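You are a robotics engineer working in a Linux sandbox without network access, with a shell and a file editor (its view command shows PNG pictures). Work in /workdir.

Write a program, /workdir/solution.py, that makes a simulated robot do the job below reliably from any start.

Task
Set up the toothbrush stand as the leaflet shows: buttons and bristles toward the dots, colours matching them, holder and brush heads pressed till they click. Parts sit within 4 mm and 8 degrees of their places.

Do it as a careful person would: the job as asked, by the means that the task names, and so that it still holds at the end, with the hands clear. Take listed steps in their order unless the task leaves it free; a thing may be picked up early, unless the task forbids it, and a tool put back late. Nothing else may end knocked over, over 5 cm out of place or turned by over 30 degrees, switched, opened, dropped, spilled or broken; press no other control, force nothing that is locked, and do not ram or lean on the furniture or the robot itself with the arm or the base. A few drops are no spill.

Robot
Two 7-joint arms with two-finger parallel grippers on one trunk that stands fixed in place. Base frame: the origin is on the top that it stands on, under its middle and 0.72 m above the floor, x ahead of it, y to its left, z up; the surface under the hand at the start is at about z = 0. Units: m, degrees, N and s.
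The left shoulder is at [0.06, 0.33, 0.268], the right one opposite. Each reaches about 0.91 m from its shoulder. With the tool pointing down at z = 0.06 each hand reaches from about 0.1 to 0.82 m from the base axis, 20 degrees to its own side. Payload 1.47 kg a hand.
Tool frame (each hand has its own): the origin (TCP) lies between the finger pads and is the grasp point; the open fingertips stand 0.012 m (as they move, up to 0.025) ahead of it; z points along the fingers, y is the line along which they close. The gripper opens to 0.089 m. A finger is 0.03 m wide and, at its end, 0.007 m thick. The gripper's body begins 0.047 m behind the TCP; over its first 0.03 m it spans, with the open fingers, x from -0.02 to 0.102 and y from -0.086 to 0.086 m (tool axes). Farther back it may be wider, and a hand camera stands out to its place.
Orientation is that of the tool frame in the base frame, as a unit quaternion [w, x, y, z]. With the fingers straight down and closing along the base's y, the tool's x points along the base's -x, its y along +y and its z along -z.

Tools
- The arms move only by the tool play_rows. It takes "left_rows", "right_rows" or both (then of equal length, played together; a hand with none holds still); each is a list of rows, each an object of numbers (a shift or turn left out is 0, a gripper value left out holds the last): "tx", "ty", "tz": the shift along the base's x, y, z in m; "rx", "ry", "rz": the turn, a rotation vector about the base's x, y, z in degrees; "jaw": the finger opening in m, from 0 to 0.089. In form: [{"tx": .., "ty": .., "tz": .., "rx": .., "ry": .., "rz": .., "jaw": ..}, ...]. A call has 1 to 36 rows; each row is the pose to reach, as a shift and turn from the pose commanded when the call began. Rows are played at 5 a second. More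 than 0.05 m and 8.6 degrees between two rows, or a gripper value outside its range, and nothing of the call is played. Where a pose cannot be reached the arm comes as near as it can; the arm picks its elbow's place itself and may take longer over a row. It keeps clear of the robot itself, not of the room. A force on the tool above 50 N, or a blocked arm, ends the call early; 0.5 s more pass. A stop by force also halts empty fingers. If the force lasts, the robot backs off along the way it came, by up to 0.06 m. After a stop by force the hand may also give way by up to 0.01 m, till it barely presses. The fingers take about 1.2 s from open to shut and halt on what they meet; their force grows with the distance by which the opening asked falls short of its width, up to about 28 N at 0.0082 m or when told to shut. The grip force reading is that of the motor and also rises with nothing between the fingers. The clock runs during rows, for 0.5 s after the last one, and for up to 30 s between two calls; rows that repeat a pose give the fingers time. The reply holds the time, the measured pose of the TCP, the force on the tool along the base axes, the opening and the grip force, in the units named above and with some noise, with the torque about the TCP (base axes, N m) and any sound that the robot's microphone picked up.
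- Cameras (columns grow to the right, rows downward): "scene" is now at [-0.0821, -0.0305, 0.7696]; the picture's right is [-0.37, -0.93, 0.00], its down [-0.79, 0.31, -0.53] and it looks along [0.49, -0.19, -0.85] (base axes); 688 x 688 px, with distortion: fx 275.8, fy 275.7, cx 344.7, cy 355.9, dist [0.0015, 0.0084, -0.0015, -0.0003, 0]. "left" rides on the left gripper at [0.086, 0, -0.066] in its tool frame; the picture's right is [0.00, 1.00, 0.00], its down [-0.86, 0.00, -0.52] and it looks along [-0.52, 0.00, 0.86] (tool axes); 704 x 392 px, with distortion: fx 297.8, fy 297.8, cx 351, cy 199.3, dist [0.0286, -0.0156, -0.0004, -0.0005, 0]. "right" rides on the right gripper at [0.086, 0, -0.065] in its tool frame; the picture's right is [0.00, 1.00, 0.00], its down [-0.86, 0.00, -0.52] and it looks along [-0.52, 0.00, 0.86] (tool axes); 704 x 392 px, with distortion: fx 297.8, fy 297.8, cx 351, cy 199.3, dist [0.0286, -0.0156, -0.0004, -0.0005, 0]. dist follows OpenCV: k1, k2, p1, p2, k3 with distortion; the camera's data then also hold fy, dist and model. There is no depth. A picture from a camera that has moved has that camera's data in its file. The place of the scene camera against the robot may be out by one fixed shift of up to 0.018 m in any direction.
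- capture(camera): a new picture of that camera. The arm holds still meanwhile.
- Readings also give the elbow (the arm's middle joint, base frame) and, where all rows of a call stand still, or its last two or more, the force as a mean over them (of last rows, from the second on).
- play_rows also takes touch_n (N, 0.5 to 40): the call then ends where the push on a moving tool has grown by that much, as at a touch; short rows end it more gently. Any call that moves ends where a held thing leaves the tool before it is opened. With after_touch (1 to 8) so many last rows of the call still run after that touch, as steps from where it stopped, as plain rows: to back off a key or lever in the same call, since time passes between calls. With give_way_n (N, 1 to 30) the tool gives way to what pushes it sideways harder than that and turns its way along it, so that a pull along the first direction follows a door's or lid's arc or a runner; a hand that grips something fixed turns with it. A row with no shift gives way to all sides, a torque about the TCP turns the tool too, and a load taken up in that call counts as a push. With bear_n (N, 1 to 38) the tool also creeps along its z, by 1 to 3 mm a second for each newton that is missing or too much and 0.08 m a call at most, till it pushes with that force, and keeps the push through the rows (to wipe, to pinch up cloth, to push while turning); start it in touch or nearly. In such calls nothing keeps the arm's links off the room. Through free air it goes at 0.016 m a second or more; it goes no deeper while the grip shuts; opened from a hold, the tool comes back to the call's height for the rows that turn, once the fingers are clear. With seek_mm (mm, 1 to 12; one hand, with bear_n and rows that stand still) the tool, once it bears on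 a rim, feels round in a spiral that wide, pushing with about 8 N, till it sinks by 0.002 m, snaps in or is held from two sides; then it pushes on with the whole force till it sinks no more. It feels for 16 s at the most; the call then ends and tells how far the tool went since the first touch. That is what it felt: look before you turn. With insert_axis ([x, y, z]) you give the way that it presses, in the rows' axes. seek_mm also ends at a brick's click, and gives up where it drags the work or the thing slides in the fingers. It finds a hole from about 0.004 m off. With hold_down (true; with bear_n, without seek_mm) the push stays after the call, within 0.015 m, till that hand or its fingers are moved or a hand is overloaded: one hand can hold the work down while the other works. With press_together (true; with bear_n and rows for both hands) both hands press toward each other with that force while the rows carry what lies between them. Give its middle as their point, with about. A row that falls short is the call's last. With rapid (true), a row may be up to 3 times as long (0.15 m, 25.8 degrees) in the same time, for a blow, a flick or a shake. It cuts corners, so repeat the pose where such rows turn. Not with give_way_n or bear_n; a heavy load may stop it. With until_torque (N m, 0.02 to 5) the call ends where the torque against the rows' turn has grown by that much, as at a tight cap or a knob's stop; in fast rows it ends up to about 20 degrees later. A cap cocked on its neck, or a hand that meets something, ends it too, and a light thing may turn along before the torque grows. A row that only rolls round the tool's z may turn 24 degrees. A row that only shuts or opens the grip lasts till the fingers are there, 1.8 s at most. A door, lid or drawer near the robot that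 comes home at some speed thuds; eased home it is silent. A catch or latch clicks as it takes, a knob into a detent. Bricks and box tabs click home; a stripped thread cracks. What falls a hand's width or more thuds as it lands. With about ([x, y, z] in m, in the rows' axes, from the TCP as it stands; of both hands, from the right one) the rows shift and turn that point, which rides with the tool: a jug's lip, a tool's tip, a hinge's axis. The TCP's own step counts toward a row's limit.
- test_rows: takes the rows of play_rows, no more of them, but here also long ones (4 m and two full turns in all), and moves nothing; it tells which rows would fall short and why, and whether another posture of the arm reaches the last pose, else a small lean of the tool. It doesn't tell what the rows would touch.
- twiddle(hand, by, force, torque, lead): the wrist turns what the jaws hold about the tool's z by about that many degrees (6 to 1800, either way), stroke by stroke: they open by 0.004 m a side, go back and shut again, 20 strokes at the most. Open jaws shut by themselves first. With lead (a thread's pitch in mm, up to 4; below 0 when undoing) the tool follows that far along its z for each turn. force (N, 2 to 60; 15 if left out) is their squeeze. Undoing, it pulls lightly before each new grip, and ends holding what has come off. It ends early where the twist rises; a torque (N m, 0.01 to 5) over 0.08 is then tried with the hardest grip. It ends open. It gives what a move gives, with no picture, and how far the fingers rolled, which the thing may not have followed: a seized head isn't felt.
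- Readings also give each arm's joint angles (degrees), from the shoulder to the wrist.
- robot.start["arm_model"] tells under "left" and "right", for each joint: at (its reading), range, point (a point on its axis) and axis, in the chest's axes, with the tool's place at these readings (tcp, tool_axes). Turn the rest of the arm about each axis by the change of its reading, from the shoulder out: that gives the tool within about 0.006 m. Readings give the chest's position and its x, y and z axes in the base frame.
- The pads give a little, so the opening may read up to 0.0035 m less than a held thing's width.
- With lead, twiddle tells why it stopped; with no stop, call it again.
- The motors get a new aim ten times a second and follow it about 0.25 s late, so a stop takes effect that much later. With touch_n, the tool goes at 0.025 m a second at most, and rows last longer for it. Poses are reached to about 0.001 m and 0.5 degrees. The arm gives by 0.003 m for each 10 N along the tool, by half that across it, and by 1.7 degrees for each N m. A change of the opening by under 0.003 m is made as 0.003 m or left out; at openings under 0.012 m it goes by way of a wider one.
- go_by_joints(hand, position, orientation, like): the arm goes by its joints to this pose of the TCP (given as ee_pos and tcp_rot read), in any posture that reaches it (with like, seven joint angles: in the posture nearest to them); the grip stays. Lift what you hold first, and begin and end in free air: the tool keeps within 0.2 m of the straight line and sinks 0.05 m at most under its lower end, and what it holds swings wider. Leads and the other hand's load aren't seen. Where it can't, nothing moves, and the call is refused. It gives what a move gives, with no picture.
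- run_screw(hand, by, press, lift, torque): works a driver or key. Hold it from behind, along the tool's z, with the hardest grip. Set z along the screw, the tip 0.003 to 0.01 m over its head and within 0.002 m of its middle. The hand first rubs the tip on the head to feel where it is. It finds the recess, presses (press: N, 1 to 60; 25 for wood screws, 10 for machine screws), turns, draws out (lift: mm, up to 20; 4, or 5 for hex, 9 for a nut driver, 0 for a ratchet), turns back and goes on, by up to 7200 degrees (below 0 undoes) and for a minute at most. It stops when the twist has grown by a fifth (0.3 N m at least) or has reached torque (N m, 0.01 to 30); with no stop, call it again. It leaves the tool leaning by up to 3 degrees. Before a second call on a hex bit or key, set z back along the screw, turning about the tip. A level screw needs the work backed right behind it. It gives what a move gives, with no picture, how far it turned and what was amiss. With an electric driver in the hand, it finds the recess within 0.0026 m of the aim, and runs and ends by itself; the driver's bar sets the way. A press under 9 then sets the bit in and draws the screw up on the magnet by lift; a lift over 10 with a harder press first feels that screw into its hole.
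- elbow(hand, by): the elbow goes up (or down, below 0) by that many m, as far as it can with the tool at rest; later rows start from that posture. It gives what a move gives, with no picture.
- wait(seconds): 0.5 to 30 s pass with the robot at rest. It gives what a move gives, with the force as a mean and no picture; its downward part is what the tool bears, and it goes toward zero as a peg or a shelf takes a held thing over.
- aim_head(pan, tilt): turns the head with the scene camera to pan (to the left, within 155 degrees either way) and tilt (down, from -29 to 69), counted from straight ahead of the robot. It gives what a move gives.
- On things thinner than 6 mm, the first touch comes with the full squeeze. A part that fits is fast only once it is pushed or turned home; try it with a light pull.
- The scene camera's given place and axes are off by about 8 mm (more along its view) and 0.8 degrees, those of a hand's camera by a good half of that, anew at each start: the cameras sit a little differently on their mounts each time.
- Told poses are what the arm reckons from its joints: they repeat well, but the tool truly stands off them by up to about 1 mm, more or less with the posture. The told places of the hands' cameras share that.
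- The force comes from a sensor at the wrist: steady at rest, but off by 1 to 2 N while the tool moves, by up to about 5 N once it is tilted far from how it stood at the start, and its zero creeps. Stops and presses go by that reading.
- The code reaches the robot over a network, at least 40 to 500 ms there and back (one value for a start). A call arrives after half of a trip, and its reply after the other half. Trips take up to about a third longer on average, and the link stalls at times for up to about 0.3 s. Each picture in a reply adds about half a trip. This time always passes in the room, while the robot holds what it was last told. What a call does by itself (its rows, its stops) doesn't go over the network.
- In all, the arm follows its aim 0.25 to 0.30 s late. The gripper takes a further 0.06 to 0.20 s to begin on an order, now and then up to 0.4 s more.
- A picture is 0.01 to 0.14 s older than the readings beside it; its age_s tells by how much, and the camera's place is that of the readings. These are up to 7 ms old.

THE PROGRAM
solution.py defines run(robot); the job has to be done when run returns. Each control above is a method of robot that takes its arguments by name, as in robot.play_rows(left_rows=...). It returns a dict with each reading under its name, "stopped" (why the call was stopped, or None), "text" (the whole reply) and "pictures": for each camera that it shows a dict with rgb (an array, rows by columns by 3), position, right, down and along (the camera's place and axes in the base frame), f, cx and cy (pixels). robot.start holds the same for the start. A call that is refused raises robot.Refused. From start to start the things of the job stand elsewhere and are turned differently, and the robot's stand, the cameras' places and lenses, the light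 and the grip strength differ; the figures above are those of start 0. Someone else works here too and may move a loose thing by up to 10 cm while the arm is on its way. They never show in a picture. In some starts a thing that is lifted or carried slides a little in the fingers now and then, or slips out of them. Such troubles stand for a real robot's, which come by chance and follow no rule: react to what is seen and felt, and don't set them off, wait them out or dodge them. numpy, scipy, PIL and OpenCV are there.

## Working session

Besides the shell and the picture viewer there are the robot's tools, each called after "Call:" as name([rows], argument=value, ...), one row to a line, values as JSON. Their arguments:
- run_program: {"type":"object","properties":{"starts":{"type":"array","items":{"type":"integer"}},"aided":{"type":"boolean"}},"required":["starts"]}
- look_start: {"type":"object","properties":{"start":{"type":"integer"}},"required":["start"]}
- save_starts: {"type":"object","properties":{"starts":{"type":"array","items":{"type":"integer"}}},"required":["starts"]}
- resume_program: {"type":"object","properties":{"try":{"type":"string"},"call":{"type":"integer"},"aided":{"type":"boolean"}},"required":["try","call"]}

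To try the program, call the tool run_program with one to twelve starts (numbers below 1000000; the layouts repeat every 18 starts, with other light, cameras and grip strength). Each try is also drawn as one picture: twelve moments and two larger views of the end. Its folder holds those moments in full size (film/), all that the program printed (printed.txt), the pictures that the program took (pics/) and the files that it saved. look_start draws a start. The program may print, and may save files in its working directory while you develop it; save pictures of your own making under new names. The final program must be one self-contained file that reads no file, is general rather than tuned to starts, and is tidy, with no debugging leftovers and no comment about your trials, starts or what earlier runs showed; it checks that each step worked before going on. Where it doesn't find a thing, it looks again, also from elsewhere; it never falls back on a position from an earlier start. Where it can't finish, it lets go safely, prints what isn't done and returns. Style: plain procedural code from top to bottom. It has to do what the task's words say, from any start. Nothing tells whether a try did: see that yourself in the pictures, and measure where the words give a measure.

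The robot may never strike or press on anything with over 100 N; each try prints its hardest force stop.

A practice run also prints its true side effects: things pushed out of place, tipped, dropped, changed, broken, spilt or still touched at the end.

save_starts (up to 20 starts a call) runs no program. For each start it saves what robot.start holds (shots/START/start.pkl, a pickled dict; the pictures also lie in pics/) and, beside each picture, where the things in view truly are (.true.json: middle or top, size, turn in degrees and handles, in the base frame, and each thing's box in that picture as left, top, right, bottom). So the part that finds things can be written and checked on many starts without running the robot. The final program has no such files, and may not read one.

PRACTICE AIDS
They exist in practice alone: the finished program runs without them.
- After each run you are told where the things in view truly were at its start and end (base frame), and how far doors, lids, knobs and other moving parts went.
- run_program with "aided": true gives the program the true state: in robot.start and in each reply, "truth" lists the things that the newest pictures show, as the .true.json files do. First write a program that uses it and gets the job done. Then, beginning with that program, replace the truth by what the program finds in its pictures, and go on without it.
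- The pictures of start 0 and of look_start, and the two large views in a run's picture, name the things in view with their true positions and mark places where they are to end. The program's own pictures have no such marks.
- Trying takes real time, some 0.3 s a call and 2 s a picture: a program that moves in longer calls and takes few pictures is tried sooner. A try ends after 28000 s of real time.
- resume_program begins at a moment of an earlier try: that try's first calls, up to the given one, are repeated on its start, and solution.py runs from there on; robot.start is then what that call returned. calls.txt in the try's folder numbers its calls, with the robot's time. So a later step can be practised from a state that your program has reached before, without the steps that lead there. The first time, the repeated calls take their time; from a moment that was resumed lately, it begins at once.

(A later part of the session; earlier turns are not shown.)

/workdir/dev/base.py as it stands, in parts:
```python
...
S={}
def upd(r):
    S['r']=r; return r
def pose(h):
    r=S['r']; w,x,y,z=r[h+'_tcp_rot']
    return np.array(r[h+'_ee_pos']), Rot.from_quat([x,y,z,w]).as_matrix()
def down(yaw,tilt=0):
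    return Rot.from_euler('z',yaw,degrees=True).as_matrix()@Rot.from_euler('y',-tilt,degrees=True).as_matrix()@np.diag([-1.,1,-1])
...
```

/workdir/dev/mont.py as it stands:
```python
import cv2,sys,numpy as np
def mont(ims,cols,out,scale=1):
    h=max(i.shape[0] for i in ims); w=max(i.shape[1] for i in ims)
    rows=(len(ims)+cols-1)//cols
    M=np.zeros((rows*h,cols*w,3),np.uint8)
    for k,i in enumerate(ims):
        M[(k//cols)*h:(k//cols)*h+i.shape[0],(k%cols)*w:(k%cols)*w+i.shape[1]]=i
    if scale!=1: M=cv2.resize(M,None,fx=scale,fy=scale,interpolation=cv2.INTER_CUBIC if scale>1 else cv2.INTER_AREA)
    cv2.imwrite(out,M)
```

```bash
cd /workdir; head -32 runs/006_start19/printed.txt; python3 -c "
import sys;sys.path.insert(0,'dev')
from mont import *
import glob
fs=sorted(glob.glob('runs/006_start19/pics/*left.png'))[1:]
ims=[cv2.imread(f)[200:,120:590] for f in fs]
mont(ims[0:1]+ims[2:3]+ims[5:6]+ims[7:],2,'tmp/a.png',1.6)
"
```

```text
go [-0.1 -0.4 -0.6] [-0.06  0.15  0.18] 2.3 2.5
 wait [ 0.  -0.5 -0.6] [0.04 0.11 0.18]
 zero [ 0.  -0.5 -0.6] [0.04 0.11 0.18]
 corr [0.  0.2 0.6] [ 0.06 -0.15 -0.18]
 corr [-0.1  0.2  0.5] [-0.04 -0.11 -0.13]
 corr [-0.2  0.4 -0.5] [ 0.11 -0.04 -0.13]
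go [ 0.2 -0.4 -0.5] [ 0.   -0.16 -0.16] 10.7 12.5
 wait [ 0.2 -0.4 -0.3] [ 0.   -0.16  0.16]
 zero [ 0.2 -0.4 -0.3] [ 0.   -0.16  0.16]
 corr [-0.2  0.1  0. ] [-0.08  0.08 -0.32]
 corr [-0.4  0.1  0.3] [0.08 0.08 0.16]
 corr [0.7 0.5 0.2] [0.08 0.08 0.16]
go [ 0.1 -0.4  0.2] [0.08 0.08 0.16] 18.3 21.8
 wait [ 0.  -0.3  0. ] [0.08 0.08 0.16]
 zero [ 0.  -0.3  0. ] [0.08 0.08 0.16]
 corr [ 0.  -0.3 -0.1] [ 0.08  0.08 -0.32]
 corr [-0.2  0.7  0. ] [-0.16 -0.    0.16]
 corr [ 0.  -0.5 -0.2] [-0.    0.16  0.16]
go [ 0.5  0.1 -0.2] [-0.22  0.06 -0.13] 27.1 31.6
 wait [0.  0.4 0.1] [-0.14 -0.08 -0.27]
 zero [0.  0.4 0.1] [-0.14 -0.08 -0.27]
 corr [ 0.2 -0.2  0. ] [0.25 0.05 0.34]
 corr [ 0.2 -0.1  0. ] [-0.14 -0.08 -0.16]
 corr [ 0.2 -0.2  0. ] [-0.14 -0.08 -0.16]
 step [ 0.2 -0.2  0. ] [-0.14 -0.08 -0.16]
 step [ 0.2 -0.2  0. ] [-0.14 -0.08 -0.16]
 step [ 0.2 -0.2  0. ] [-0.14 -0.08 -0.16]
 step [ 0.2 -0.1  0. ] [-0.14 -0.08 -0.16]
 step [ 1.2 -0.3  0. ] [-0.14 -0.08 -0.16]
0.089 0.0889 0.2 39.6 1.3 [0.5268 0.5423 0.2161] [0.6011 0.4997 0.15  ]
0.07 0.0699 0.0 41.5 1.3 [0.5264 0.5419 0.2163] [0.601  0.5    0.1499]
0.05 0.0502 0.0 43.4 1.9 [0.5264 0.5419 0.2162] [0.601  0.5    0.1499]
```

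View /workdir/tmp/a.png

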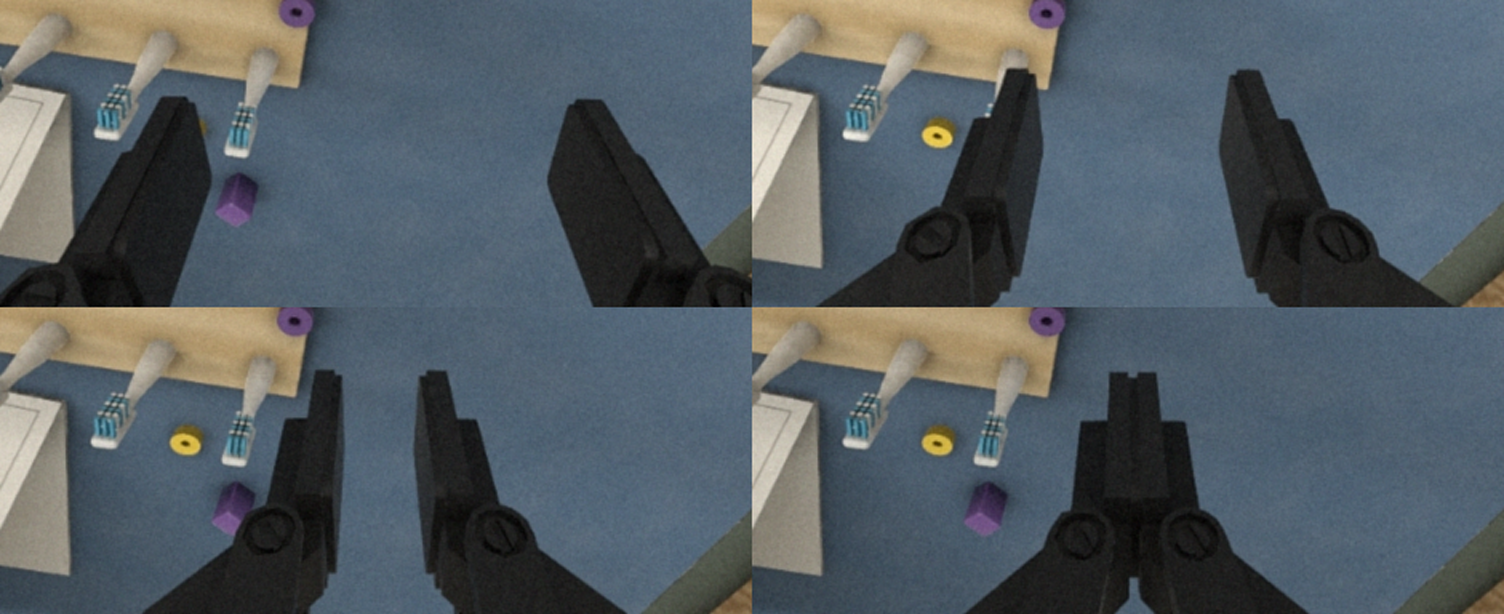

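```bash
cd /workdir; cat dev/base.py > solution.py; cat >> solution.py <<'E'
import time
def rows_to(p0,R0,p,R,n=None,hold=0):
    d=np.array(p)-p0; rv=Rot.from_matrix(R@R0.T).as_rotvec(degrees=True)
    n=n or int(max(1,np.ceil(np.linalg.norm(d)/0.04),np.ceil(np.linalg.norm(rv)/8)))
    rows=[dict(zip(('tx','ty','tz','rx','ry','rz'),map(float,np.r_[d,rv]*k/n))) for k in range(1,n+1)]
    return rows+[rows[-1]]*hold
def run(robot):
    S['robot']=robot; upd(robot.start)
    h='left'; t0=time.time(); print(t0)
    cp,cR=pose(h)
    p=np.array([0.4,0.3,0.25]); R=down(-45)
    upd(robot.play_rows(left_rows=rows_to(cp,cR,p,R)))
    for ax,st,n in (('tx',0.0003,10),('tx',-0.0003,8),('tz',-0.0004,8),('ty',0.0015,4),('tz',-0.003,6)):
        for k in range(n):
            r=upd(robot.play_rows(left_rows=[{ax:st}])); p['xyz'.index(ax[1])]+=st
            print(ax,st,((pose(h)[0]-p)*1000).round(1),r['left_joint angles'],r['time_s'],round(time.time()-t0,1))
    print(time.time())
E
```

```text
(no output)
```

Call:
run_program(starts=[1,2,4,6])

```text
start 1: the program ran to its end; ended at 30 s after 37 calls; force stops 0; side effects: none; picture: runs/007_start1/film.png
truly, at the start (base frame, m): toothbrush base middle [0.366, 0.19, 0.013], turned 44.0 degrees; toothbrush handle middle [0.27, 0.059, 0.07], turned -139.0 degrees; colour ring middle [0.643, 0.55, 0.004], turned 117.0 degrees; bristle cover middle [0.377, 0.577, 0.013], turned -36.0 degrees; toothbrush handle middle [0.201, 0.05, 0.07], turned -117.0 degrees; colour ring middle [0.494, 0.421, 0.004], turned -151.0 degrees; bristle cover middle [0.47, 0.46, 0.013], turned -129.0 degrees; toothbrush handle middle [0.169, -0.03, 0.07], turned -99.0 degrees; colour ring middle [0.662, 0.328,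 0.004], turned 179.0 degrees; bristle cover middle [0.509, 0.644, 0.013], turned 129.0 degrees; toothbrush handle middle [0.11, 0.018, 0.07], turned -107.0 degrees; colour ring middle [0.616, 0.444, 0.012], turned 70.0 degrees; bristle cover middle [0.723, 0.322, 0.013], turned -82.0 degrees; tooth tumbler middle [0.313, 0.349, 0.038], turned -134.0 degrees; mint paste tube middle [0.249, -0.033, 0.056], turned 47.0 degrees; sand timer middle [0.288, -0.081, 0.038], turned 97.0 degrees
truly, at the end (base frame, m): toothbrush base middle [0.366, 0.19, 0.013], turned 44.0 degrees; toothbrush handle middle [0.27, 0.059, 0.07], turned -139.0 degrees; colour ring middle [0.643, 0.55, 0.004], turned 117.0 degrees; bristle cover middle [0.377, 0.577, 0.013], turned -36.0 degrees; toothbrush handle middle [0.201, 0.05, 0.07], turned -117.0 degrees; colour ring middle [0.494, 0.421, 0.004], turned -151.0 degrees; bristle cover middle [0.47, 0.46, 0.013], turned -129.0 degrees; toothbrush handle middle [0.169, -0.03, 0.07], turned -99.0 degrees; colour ring middle [0.662, 0.328, 0.004], turned 179.0 degrees; bristle cover middle [0.509, 0.644, 0.013], turned 129.0 degrees; toothbrush handle middle [0.11, 0.018, 0.07], turned -107.0 degrees; colour ring middle [0.616, 0.444, 0.012], turned 70.0 degrees; bristle cover middle [0.723, 0.322, 0.013], turned -82.0 degrees; tooth tumbler middle [0.313, 0.349, 0.038], turned -134.0 degrees; mint paste tube middle [0.249, -0.033, 0.056], turned 47.0 degrees; sand timer middle [0.288, -0.081, 0.038], turned 97.0 degrees
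-0.4  0. ] [-17.7, -27.1, 19.6, 137.5, 9.5, 68.8, 131.6] 7.3 8.4
tx 0.0003 [ 0.2  0.2 -0.2] [-17.7, -26.9, 19.6, 137.3, 9.4, 68.7, 131.6] 8.2 9.6
tx 0.0003 [-0.2  0.1 -0.1] [-17.7, -26.9, 19.6, 137.4, 9.4, 68.7, 131.6] 9.0 10.4
tx 0.0003 [-0.5  0.1 -0.2] [-17.7, -26.9, 19.6, 137.4, 9.4, 68.7, 131.6] 9.8 11.3
tx -0.0003 [-0.2  0.1 -0.1] [-17.7, -26.9, 19.6, 137.4, 9.4, 68.7, 131.6] 10.6 12.0
tx -0.0003 [ 0.1  0.1 -0.1] [-17.7, -26.9, 19.6, 137.4, 9.4, 68.7, 131.6] 11.4 12.9
tx -0.0003 [ 0.4  0.1 -0.2] [-17.7, -26.9, 19.6, 137.4, 9.4, 68.7, 131.6] 12.1 14.5
tx -0.0003 [-0.2 -0.5 -0.1] [-17.7, -27.1, 19.6, 137.5, 9.5, 68.8, 131.6] 12.9 15.3
tx -0.0003 [ 0.2 -0.4 -0.1] [-17.7, -27.1, 19.6, 137.5, 9.5, 68.8, 131.6] 13.7 16.1
tx -0.0003 [ 0.5 -0.4 -0.1] [-17.7, -27.1, 19.6, 137.5, 9.5, 68.8, 131.6] 14.5 16.9
tx -0.0003 [ 0.8 -0.4 -0.1] [-17.7, -27.1, 19.6, 137.5, 9.5, 68.8, 131.6] 15.3 17.5
tx -0.0003 [-0.3  0.2 -0.1] [-17.6, -27.4, 19.5, 137.7, 9.5, 68.8, 131.5] 16.1 18.4
tz -0.0004 [-0.2  0.2  0.3] [-17.6, -27.4, 19.5, 137.7, 9.5, 68.8, 131.5] 16.9 19.0
tz -0.0004 [-0.2  0.2  0.7] [-17.6, -27.4, 19.5, 137.7, 9.5, 68.8, 131.5] 17.6 21.0
tz -0.0004 [-0.4  0.1 -0.1] [-17.6, -27.3, 19.5, 137.9, 9.5, 68.6, 131.5] 18.4 21.9
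tz -0.0004 [-0.3  0.1  0.5] [-17.6, -27.4, 19.5, 137.9, 9.5, 68.6, 131.5] 19.2 22.7
tz -0.0004 [-0.2  0.1 -0.3] [-17.6, -27.3, 19.6, 138.0, 9.5, 68.5, 131.5] 20.0 23.6
tz -0.0004 [-0.2  0.2  0.2] [-17.6, -27.3, 19.5, 138.0, 9.5, 68.5, 131.5] 20.8 24.3
tz -0.0004 [-0.2  0.2  0.6] [-17.6, -27.3, 19.5, 138.0, 9.5, 68.5, 131.5] 21.6 25.0
tz -0.0004 [-0.2  0.  -0.3] [-17.6, -27.3, 19.6, 138.2, 9.5, 68.3, 131.5] 22.3 25.9
ty 0.0015 [ 0.2  0.1 -0.2] [-17.7, -27.2, 19.5, 138.1, 9.5, 68.2, 131.4] 23.1 27.5
ty 0.0015 [-0.  -0.5 -0.1] [-17.8, -27.3, 19.3, 138.2, 9.4, 68.2, 131.2] 23.9 28.2
ty 0.0015 [ 0.1 -0.7 -0.2] [-17.9, -27.1, 19.2, 138.1, 9.3, 68.2, 131.1] 24.7 29.1
ty 0.0015 [ 0.2  0.6 -0.3] [-18.0, -27.1, 19.0, 138.2, 9.2, 68.2, 130.8] 25.5 29.8
tz -0.003 [0.3 0.3 0.5] [-18.0, -27.0, 19.1, 138.4, 9.2, 67.8, 130.8] 26.3 30.6
tz -0.003 [ 0.2 -0.1  0.2] [-17.9, -27.0, 19.2, 139.0, 9.3, 67.2, 130.8] 27.1 31.7
tz -0.003 [ 0.1  0.2 -0.4] [-17.9, -26.8, 19.3, 139.4, 9.3, 66.6, 130.8] 27.9 32.4
tz -0.003 [-0.   0.2  0.5] [-17.9, -26.7, 19.3, 139.7, 9.4, 66.2, 130.8] 28.6 34.4
tz -0.003 [-0.2  0.2 -0.2] [-17.9, -26.6, 19.4, 140.2, 9.4, 65.7, 130.8] 29.4 35.5
tz -0.003 [ 0.1 -0.1  0. ] [-17.9, -26.4, 19.5, 140.6, 9.4, 65.1, 130.8] 30.2 36.4
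1798308411.3787997

start 2: the program ran to its end; ended at 41 s after 37 calls; force stops 0; side effects: none; picture: runs/007_start2/film.png
truly, at the start (base frame, m): toothbrush base middle [0.288, 0.293, 0.013], turned 136.0 degrees; toothbrush handle middle [0.33, 0.081, 0.07], turned -111.0 degrees; colour ring middle [0.433, 0.288, 0.004], turned 136.0 degrees; bristle cover middle [0.403, 0.517, 0.013], turned -155.0 degrees; toothbrush handle middle [0.259, 0.083, 0.07], turned -143.0 degrees; colour ring middle [0.354, 0.408, 0.004], turned 87.0 degrees; bristle cover middle [0.347, 0.474, 0.013], turned 32.0 degrees; toothbrush handle middle [0.189, 0.024, 0.07], turned -117.0 degrees; colour ring middle [0.715, 0.276, 0.004], turned -146.0 degrees; bristle cover middle [0.642, 0.328, 0.013], turned 127.0 degrees; toothbrush handle middle [0.095, 0.013, 0.07], turned -119.0 degrees; colour ring middle [0.372, 0.364, 0.004], turned -176.0 degrees; bristle cover middle [0.664, 0.559, 0.013], turned 124.0 degrees; tooth tumbler middle [0.223, 0.181, 0.038], turned -68.0 degrees; mint paste tube middle [0.254, -0.045, 0.056], turned 77.0 degrees; sand timer middle [0.154, 0.086, 0.038], turned -138.0 degrees
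truly, at the end (base frame, m): toothbrush base middle [0.288, 0.293, 0.013], turned 136.0 degrees; toothbrush handle middle [0.33, 0.081, 0.07], turned -111.0 degrees; colour ring middle [0.433, 0.288, 0.004], turned 136.0 degrees; bristle cover middle [0.403, 0.517, 0.013], turned -155.0 degrees; toothbrush handle middle [0.259, 0.083, 0.07], turned -143.0 degrees; colour ring middle [0.354, 0.408, 0.004], turned 87.0 degrees; bristle cover middle [0.347, 0.474, 0.013], turned 32.0 degrees; toothbrush handle middle [0.189, 0.024, 0.07], turned -117.0 degrees; colour ring middle [0.715, 0.276, 0.004], turned -146.0 degrees; bristle cover middle [0.642, 0.328, 0.013], turned 127.0 degrees; toothbrush handle middle [0.095, 0.013, 0.07], turned -119.0 degrees; colour ring middle [0.372, 0.364, 0.004], turned -176.0 degrees; bristle cover middle [0.664, 0.559, 0.013], turned 124.0 degrees; tooth tumbler middle [0.223, 0.181, 0.038], turned -68.0 degrees; mint paste tube middle [0.254, -0.045, 0.056], turned 77.0 degrees; sand timer middle [0.154, 0.086, 0.038], turned -138.0 degrees
2, -32.2, 35.5, 137.1, 19.2, 71.0, 122.6] 9.6 10.1
tx 0.0003 [-0.1 -0.2 -0.1] [-37.2, -32.2, 35.5, 137.1, 19.2, 71.0, 122.6] 10.7 11.1
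tx 0.0003 [-0.4 -0.2 -0.1] [-37.2, -32.2, 35.5, 137.1, 19.2, 71.0, 122.6] 11.8 12.7
tx 0.0003 [ 0.3  0.4 -0.2] [-37.3, -32.0, 35.6, 137.0, 19.1, 70.9, 122.6] 12.8 13.6
tx -0.0003 [ 0.6  0.4 -0.2] [-37.3, -32.0, 35.6, 137.0, 19.1, 70.9, 122.6] 13.9 14.7
tx -0.0003 [-0.   0.1 -0.1] [-37.2, -32.2, 35.5, 137.2, 19.2, 70.9, 122.6] 15.0 15.8
tx -0.0003 [ 0.4  0.1 -0.1] [-37.2, -32.2, 35.5, 137.1, 19.2, 70.9, 122.6] 16.0 16.8
tx -0.0003 [ 0.7  0.1 -0.2] [-37.2, -32.2, 35.5, 137.1, 19.2, 70.9, 122.6] 17.1 18.9
tx -0.0003 [ 1.   0.1 -0.1] [-37.2, -32.2, 35.5, 137.1, 19.2, 70.9, 122.6] 18.2 20.2
tx -0.0003 [-0.4  0.5 -0.2] [-37.1, -32.5, 35.3, 137.4, 19.3, 71.0, 122.4] 19.2 21.1
tx -0.0003 [-0.   0.4 -0.2] [-37.1, -32.5, 35.3, 137.4, 19.3, 71.0, 122.4] 20.3 21.9
tx -0.0003 [ 0.2  0.4 -0.2] [-37.1, -32.5, 35.3, 137.4, 19.3, 71.0, 122.4] 21.4 23.0
tz -0.0004 [0.2 0.4 0.2] [-37.1, -32.5, 35.3, 137.4, 19.3, 71.0, 122.4] 22.5 24.9
tz -0.0004 [0.2 0.4 0.6] [-37.1, -32.5, 35.3, 137.4, 19.3, 71.0, 122.4] 23.5 26.2
tz -0.0004 [0.3 0.3 0. ] [-37.1, -32.4, 35.4, 137.5, 19.3, 70.9, 122.4] 24.6 27.4
tz -0.0004 [0.3 0.3 0.5] [-37.1, -32.4, 35.4, 137.5, 19.3, 70.9, 122.4] 25.7 28.5
tz -0.0004 [0.3 0.3 0.9] [-37.1, -32.4, 35.4, 137.5, 19.3, 70.9, 122.4] 26.7 29.7
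tz -0.0004 [ 0.5  0.5 -0.1] [-37.1, -32.4, 35.5, 137.7, 19.3, 70.7, 122.4] 27.8 31.9
tz -0.0004 [0.5 0.5 0.4] [-37.1, -32.4, 35.4, 137.7, 19.3, 70.7, 122.4] 28.9 33.0
tz -0.0004 [ 0.4  0.3 -0.3] [-37.1, -32.3, 35.5, 137.8, 19.3, 70.5, 122.4] 29.9 34.1
ty 0.0015 [-0.  -0.1 -0.4] [-37.1, -32.4, 35.3, 137.9, 19.3, 70.5, 122.3] 31.0 35.2
ty 0.0015 [-0.1  0.6  0.3] [-37.2, -32.4, 35.1, 137.8, 19.2, 70.6, 122.1] 32.1 36.4
ty 0.0015 [0.4 0.1 0.4] [-37.3, -32.3, 35.0, 137.8, 19.1, 70.5, 121.9] 33.2 38.4
ty 0.0015 [-0.2 -0.4  0.2] [-37.3, -32.4, 34.9, 137.9, 19.1, 70.5, 121.8] 34.2 39.6
tz -0.003 [-0.   0.5  0. ] [-37.3, -32.2, 35.0, 138.3, 19.1, 69.9, 121.7] 35.3 40.6
tz -0.003 [-0.   0.5 -0.2] [-37.3, -32.1, 35.2, 138.7, 19.2, 69.4, 121.7] 36.4 41.9
tz -0.003 [ 0.3  0.6 -0.2] [-37.3, -31.9, 35.4, 139.1, 19.2, 68.8, 121.7] 37.5 42.9
tz -0.003 [-0.   0.4  0.8] [-37.3, -31.8, 35.5, 139.4, 19.3, 68.5, 121.7] 38.5 45.2
tz -0.003 [-0.1  0.6  0.3] [-37.2, -31.7, 35.6, 139.9, 19.4, 67.9, 121.7] 39.6 46.2
tz -0.003 [-0.4  0.2  0.1] [-37.2, -31.6, 35.8, 140.3, 19.5, 67.4, 121.8] 40.7 47.2
1798308418.386094

start 4: the program ran to its end; ended at 38 s after 37 calls; force stops 0; side effects: none; picture: runs/007_start4/film.png
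truly, at the start (base frame, m): toothbrush base middle [0.287, 0.344, 0.013], turned -45.0 degrees; toothbrush handle middle [0.286, 0.171, 0.07], turned -123.0 degrees; colour ring middle [0.358, 0.562, 0.004], turned -120.0 degrees; bristle cover middle [0.637, 0.594, 0.013], turned 62.0 degrees; toothbrush handle middle [0.279, 0.084, 0.07], turned -131.0 degrees; colour ring middle [0.479, 0.559, 0.004], turned 54.0 degrees; bristle cover middle [0.379, 0.481, 0.013], turned 158.0 degrees; toothbrush handle middle [0.207, 0.068, 0.07], turned -150.0 degrees; colour ring middle [0.408, 0.38, 0.004], turned -25.0 degrees; bristle cover middle [0.727, 0.286, 0.013], turned 127.0 degrees; toothbrush handle middle [0.095, -0.023, 0.07], turned -162.0 degrees; colour ring middle [0.339, 0.458, 0.004], turned -39.0 degrees; bristle cover middle [0.674, 0.361, 0.013], turned -82.0 degrees; tooth tumbler middle [0.434, 0.191, 0.038], turned 88.0 degrees; mint paste tube middle [0.242, 0.119, 0.056], turned 36.0 degrees; sand timer middle [0.135, 0.231, 0.038], turned 42.0 degrees
truly, at the end (base frame, m): toothbrush base middle [0.287, 0.344, 0.013], turned -45.0 degrees; toothbrush handle middle [0.286, 0.171, 0.07], turned -123.0 degrees; colour ring middle [0.358, 0.562, 0.004], turned -120.0 degrees; bristle cover middle [0.637, 0.594, 0.013], turned 62.0 degrees; toothbrush handle middle [0.279, 0.084, 0.07], turned -131.0 degrees; colour ring middle [0.479, 0.559, 0.004], turned 54.0 degrees; bristle cover middle [0.379, 0.481, 0.013], turned 158.0 degrees; toothbrush handle middle [0.207, 0.068, 0.07], turned -150.0 degrees; colour ring middle [0.408, 0.38, 0.004], turned -25.0 degrees; bristle cover middle [0.727, 0.286, 0.013], turned 127.0 degrees; toothbrush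 handle middle [0.095, -0.023, 0.07], turned -162.0 degrees; colour ring middle [0.339, 0.458, 0.004], turned -39.0 degrees; bristle cover middle [0.674, 0.361, 0.013], turned -82.0 degrees; tooth tumbler middle [0.434, 0.191, 0.038], turned 88.0 degrees; mint paste tube middle [0.242, 0.119, 0.056], turned 36.0 degrees; sand timer middle [0.135, 0.231, 0.038], turned 42.0 degrees
] [-37.7, -32.5, 35.8, 137.2, 19.6, 71.1, 122.0] 9.0 9.8
tx 0.0003 [-0.1  0.3  0. ] [-37.7, -32.5, 35.8, 137.2, 19.6, 71.1, 122.0] 9.9 10.9
tx 0.0003 [ 0.4  0.8 -0.1] [-37.8, -32.2, 35.8, 137.0, 19.5, 71.0, 122.0] 10.9 11.8
tx 0.0003 [0.1 0.7 0. ] [-37.8, -32.3, 35.8, 137.0, 19.5, 71.0, 122.0] 11.9 12.9
tx -0.0003 [0.4 0.7 0. ] [-37.8, -32.2, 35.8, 137.0, 19.5, 71.0, 122.0] 12.9 14.6
tx -0.0003 [0.7 0.7 0. ] [-37.8, -32.2, 35.8, 137.0, 19.5, 71.0, 122.0] 13.9 15.7
tx -0.0003 [-0.   0.1  0.1] [-37.7, -32.5, 35.8, 137.2, 19.6, 71.1, 122.0] 14.9 16.8
tx -0.0003 [0.3 0.2 0. ] [-37.7, -32.5, 35.8, 137.2, 19.6, 71.1, 122.0] 15.8 17.9
tx -0.0003 [0.6 0.2 0. ] [-37.7, -32.5, 35.8, 137.2, 19.6, 71.1, 122.0] 16.8 18.9
tx -0.0003 [-0.1 -0.4  0. ] [-37.6, -32.7, 35.7, 137.3, 19.6, 71.1, 122.0] 17.8 20.1
tx -0.0003 [ 0.2 -0.3 -0.1] [-37.6, -32.7, 35.7, 137.3, 19.6, 71.2, 122.0] 18.8 21.9
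tx -0.0003 [ 0.5 -0.3 -0.1] [-37.6, -32.7, 35.7, 137.3, 19.6, 71.2, 122.0] 19.8 22.8
tz -0.0004 [ 0.5 -0.3  0.3] [-37.6, -32.7, 35.7, 137.3, 19.6, 71.2, 122.0] 20.8 23.6
tz -0.0004 [ 0.1  0.6 -0.2] [-37.6, -32.7, 35.6, 137.6, 19.7, 71.0, 121.8] 21.8 24.7
tz -0.0004 [0.2 0.5 0.3] [-37.6, -32.7, 35.6, 137.5, 19.7, 71.0, 121.9] 22.8 26.0
tz -0.0004 [0.2 0.5 0.7] [-37.6, -32.7, 35.6, 137.5, 19.7, 71.0, 121.9] 23.7 27.0
tz -0.0004 [ 0.2  0.6 -0.4] [-37.6, -32.7, 35.7, 137.7, 19.7, 70.8, 121.9] 24.7 28.6
tz -0.0004 [0.3 0.6 0.1] [-37.6, -32.7, 35.7, 137.7, 19.7, 70.8, 121.9] 25.7 29.5
tz -0.0004 [ 0.3  0.5 -0.5] [-37.5, -32.6, 35.8, 137.8, 19.7, 70.6, 121.9] 26.7 30.4
tz -0.0004 [0.3 0.4 0. ] [-37.5, -32.6, 35.8, 137.8, 19.7, 70.6, 121.9] 27.7 31.2
ty 0.0015 [ 0.6  0.5 -0.1] [-37.7, -32.5, 35.7, 137.8, 19.6, 70.6, 121.7] 28.7 32.3
ty 0.0015 [ 0.2 -0.3  0. ] [-37.7, -32.6, 35.5, 137.9, 19.6, 70.6, 121.6] 29.6 33.3
ty 0.0015 [ 0.6 -0.3  0. ] [-37.8, -32.4, 35.4, 137.8, 19.5, 70.5, 121.5] 30.6 35.0
ty 0.0015 [-0.3  0.2  0. ] [-37.8, -32.6, 35.2, 138.0, 19.4, 70.6, 121.2] 31.6 36.0
tz -0.003 [ 0.7  0.5 -0.4] [-37.9, -32.2, 35.4, 138.3, 19.4, 70.0, 121.2] 32.6 37.0
tz -0.003 [ 0.6  0.3 -0.2] [-37.8, -32.1, 35.6, 138.7, 19.5, 69.4, 121.2] 33.5 38.1
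tz -0.003 [-0.  -0.1 -0.2] [-37.7, -32.1, 35.7, 139.2, 19.6, 68.9, 121.2] 34.5 39.0
tz -0.003 [ 0.7  0.2 -0.4] [-37.8, -31.9, 35.9, 139.5, 19.6, 68.4, 121.2] 35.5 40.1
tz -0.003 [ 0.4  0.5 -0.5] [-37.8, -31.7, 36.0, 139.9, 19.7, 67.8, 121.2] 36.5 41.9
tz -0.003 [ 0.3  0.1 -0.3] [-37.7, -31.6, 36.2, 140.3, 19.8, 67.3, 121.2] 37.5 43.0
1798308413.9404788

start 6: the program ran to its end; ended at 31 s after 37 calls; force stops 0; side effects: none; picture: runs/007_start6/film.png
truly, at the start (base frame, m): toothbrush base middle [0.382, 0.255, 0.013], turned -127.0 degrees; toothbrush handle middle [0.238, 0.148, 0.07], turned -97.0 degrees; colour ring middle [0.549, 0.426, 0.012], turned 38.0 degrees; bristle cover middle [0.426, 0.508, 0.013], turned 36.0 degrees; toothbrush handle middle [0.242, 0.066, 0.07], turned -135.0 degrees; colour ring middle [0.612, 0.617, 0.004], turned -100.0 degrees; bristle cover middle [0.517, 0.511, 0.013], turned -32.0 degrees; toothbrush handle middle [0.184, -0.024, 0.07], turned -100.0 degrees; colour ring middle [0.777, 0.389, 0.004], turned -96.0 degrees; bristle cover middle [0.51, 0.71, 0.013], turned 59.0 degrees; toothbrush handle middle [0.139, -0.056, 0.07], turned -143.0 degrees; colour ring middle [0.509, 0.209, 0.004], turned 36.0 degrees; bristle cover middle [0.395, 0.433, 0.013], turned 4.0 degrees; tooth tumbler middle [0.281, -0.045, 0.038], turned 63.0 degrees; mint paste tube middle [0.183, 0.272, 0.056], turned 102.0 degrees; sand timer middle [0.274, 0.358, 0.038], turned 152.0 degrees
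truly, at the end (base frame, m): toothbrush base middle [0.382, 0.255, 0.013], turned -127.0 degrees; toothbrush handle middle [0.238, 0.148, 0.07], turned -97.0 degrees; colour ring middle [0.549, 0.426, 0.012], turned 38.0 degrees; bristle cover middle [0.426, 0.508, 0.013], turned 36.0 degrees; toothbrush handle middle [0.242, 0.066, 0.07], turned -135.0 degrees; colour ring middle [0.612, 0.617, 0.004], turned -100.0 degrees; bristle cover middle [0.517, 0.511, 0.013], turned -32.0 degrees; toothbrush handle middle [0.184, -0.024, 0.07], turned -100.0 degrees; colour ring middle [0.777, 0.389, 0.004], turned -96.0 degrees; bristle cover middle [0.51, 0.71, 0.013], turned 59.0 degrees; toothbrush handle middle [0.139, -0.056, 0.07], turned -143.0 degrees; colour ring middle [0.509, 0.209, 0.004], turned 36.0 degrees; bristle cover middle [0.395, 0.433, 0.013], turned 4.0 degrees; tooth tumbler middle [0.281, -0.045, 0.038], turned 63.0 degrees; mint paste tube middle [0.183, 0.272, 0.056], turned 102.0 degrees; sand timer middle [0.274, 0.358, 0.038], turned 152.0 degrees
7.4, 137.5, 13.6, 69.1, 127.7] 7.5 8.7
tx 0.0003 [ 0.2 -0.5 -0.5] [-26.8, -29.1, 27.4, 137.5, 13.7, 69.1, 127.7] 8.3 9.8
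tx 0.0003 [-0.1 -0.5 -0.5] [-26.8, -29.1, 27.4, 137.5, 13.7, 69.1, 127.7] 9.1 10.6
tx 0.0003 [ 0.5 -0.2 -0.6] [-26.9, -28.9, 27.5, 137.4, 13.6, 69.1, 127.7] 9.9 11.2
tx -0.0003 [ 0.8 -0.2 -0.5] [-26.9, -28.9, 27.5, 137.4, 13.6, 69.1, 127.7] 10.7 12.0
tx -0.0003 [ 0.1 -0.7 -0.6] [-26.8, -29.1, 27.4, 137.6, 13.7, 69.1, 127.7] 11.5 13.5
tx -0.0003 [ 0.4 -0.6 -0.7] [-26.8, -29.1, 27.4, 137.5, 13.7, 69.1, 127.7] 12.3 14.5
tx -0.0003 [ 0.7 -0.6 -0.7] [-26.8, -29.1, 27.4, 137.5, 13.7, 69.1, 127.7] 13.2 15.5
tx -0.0003 [-0.2  0.1 -0.8] [-26.8, -29.4, 27.3, 137.8, 13.7, 69.2, 127.5] 14.0 16.4
tx -0.0003 [ 0.2  0.1 -0.8] [-26.8, -29.3, 27.3, 137.8, 13.7, 69.2, 127.5] 14.8 17.3
tx -0.0003 [ 0.5  0.1 -0.8] [-26.8, -29.4, 27.3, 137.8, 13.7, 69.2, 127.5] 15.6 18.2
tx -0.0003 [ 0.8  0.1 -0.8] [-26.8, -29.4, 27.3, 137.8, 13.7, 69.2, 127.5] 16.4 18.9
tz -0.0004 [ 0.8  0.1 -0.4] [-26.8, -29.4, 27.3, 137.8, 13.7, 69.2, 127.5] 17.2 20.4
tz -0.0004 [0.8 0.1 0. ] [-26.8, -29.4, 27.3, 137.8, 13.7, 69.2, 127.5] 18.0 21.1
tz -0.0004 [-0.2 -0.4 -0.5] [-26.7, -29.5, 27.3, 138.1, 13.8, 69.1, 127.5] 18.8 21.8
tz -0.0004 [-0.1 -0.3  0.1] [-26.7, -29.5, 27.3, 138.0, 13.8, 69.1, 127.5] 19.6 22.4
tz -0.0004 [-0.1 -0.3  0.5] [-26.7, -29.5, 27.3, 138.0, 13.8, 69.1, 127.5] 20.4 23.1
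tz -0.0004 [-0.3 -0.3 -0.4] [-26.7, -29.5, 27.3, 138.2, 13.8, 68.9, 127.5] 21.2 24.1
tz -0.0004 [-0.3 -0.3  0.1] [-26.7, -29.5, 27.3, 138.2, 13.8, 68.9, 127.5] 22.0 25.1
tz -0.0004 [-0.3 -0.3  0.5] [-26.7, -29.5, 27.3, 138.2, 13.8, 68.9, 127.5] 22.9 26.6
ty 0.0015 [ 0.5 -0.2 -0.7] [-26.8, -29.3, 27.3, 138.2, 13.7, 68.7, 127.4] 23.6 27.3
ty 0.0015 [-0.  -0.3 -0.6] [-26.8, -29.4, 27.1, 138.4, 13.7, 68.7, 127.2] 24.5 28.1
ty 0.0015 [0.6 0.  0.7] [-27.0, -29.3, 26.9, 138.2, 13.5, 68.8, 127.0] 25.3 29.2
ty 0.0015 [ 0.2 -0.4  0.1] [-27.0, -29.3, 26.8, 138.2, 13.5, 68.8, 126.9] 26.1 30.2
tz -0.003 [ 0.4 -0.6  0.1] [-27.0, -29.1, 27.0, 138.6, 13.5, 68.2, 126.9] 26.9 31.1
tz -0.003 [ 0.4 -0.8 -0.3] [-27.0, -29.0, 27.1, 139.1, 13.6, 67.7, 126.9] 27.7 32.1
tz -0.003 [ 0.1  0.4 -0.4] [-27.0, -28.9, 27.1, 139.6, 13.6, 67.1, 126.8] 28.5 33.9
tz -0.003 [ 0.5  0.1 -0.4] [-27.0, -28.7, 27.2, 139.9, 13.7, 66.5, 126.8] 29.3 34.7
tz -0.003 [ 0.5  0.1 -0.1] [-27.0, -28.6, 27.3, 140.2, 13.7, 66.1, 126.8] 30.1 35.6
tz -0.003 [ 0.6  0.2 -0.2] [-27.0, -28.4, 27.5, 140.7, 13.7, 65.5, 126.9] 30.9 36.5
1798308407.4953709
```

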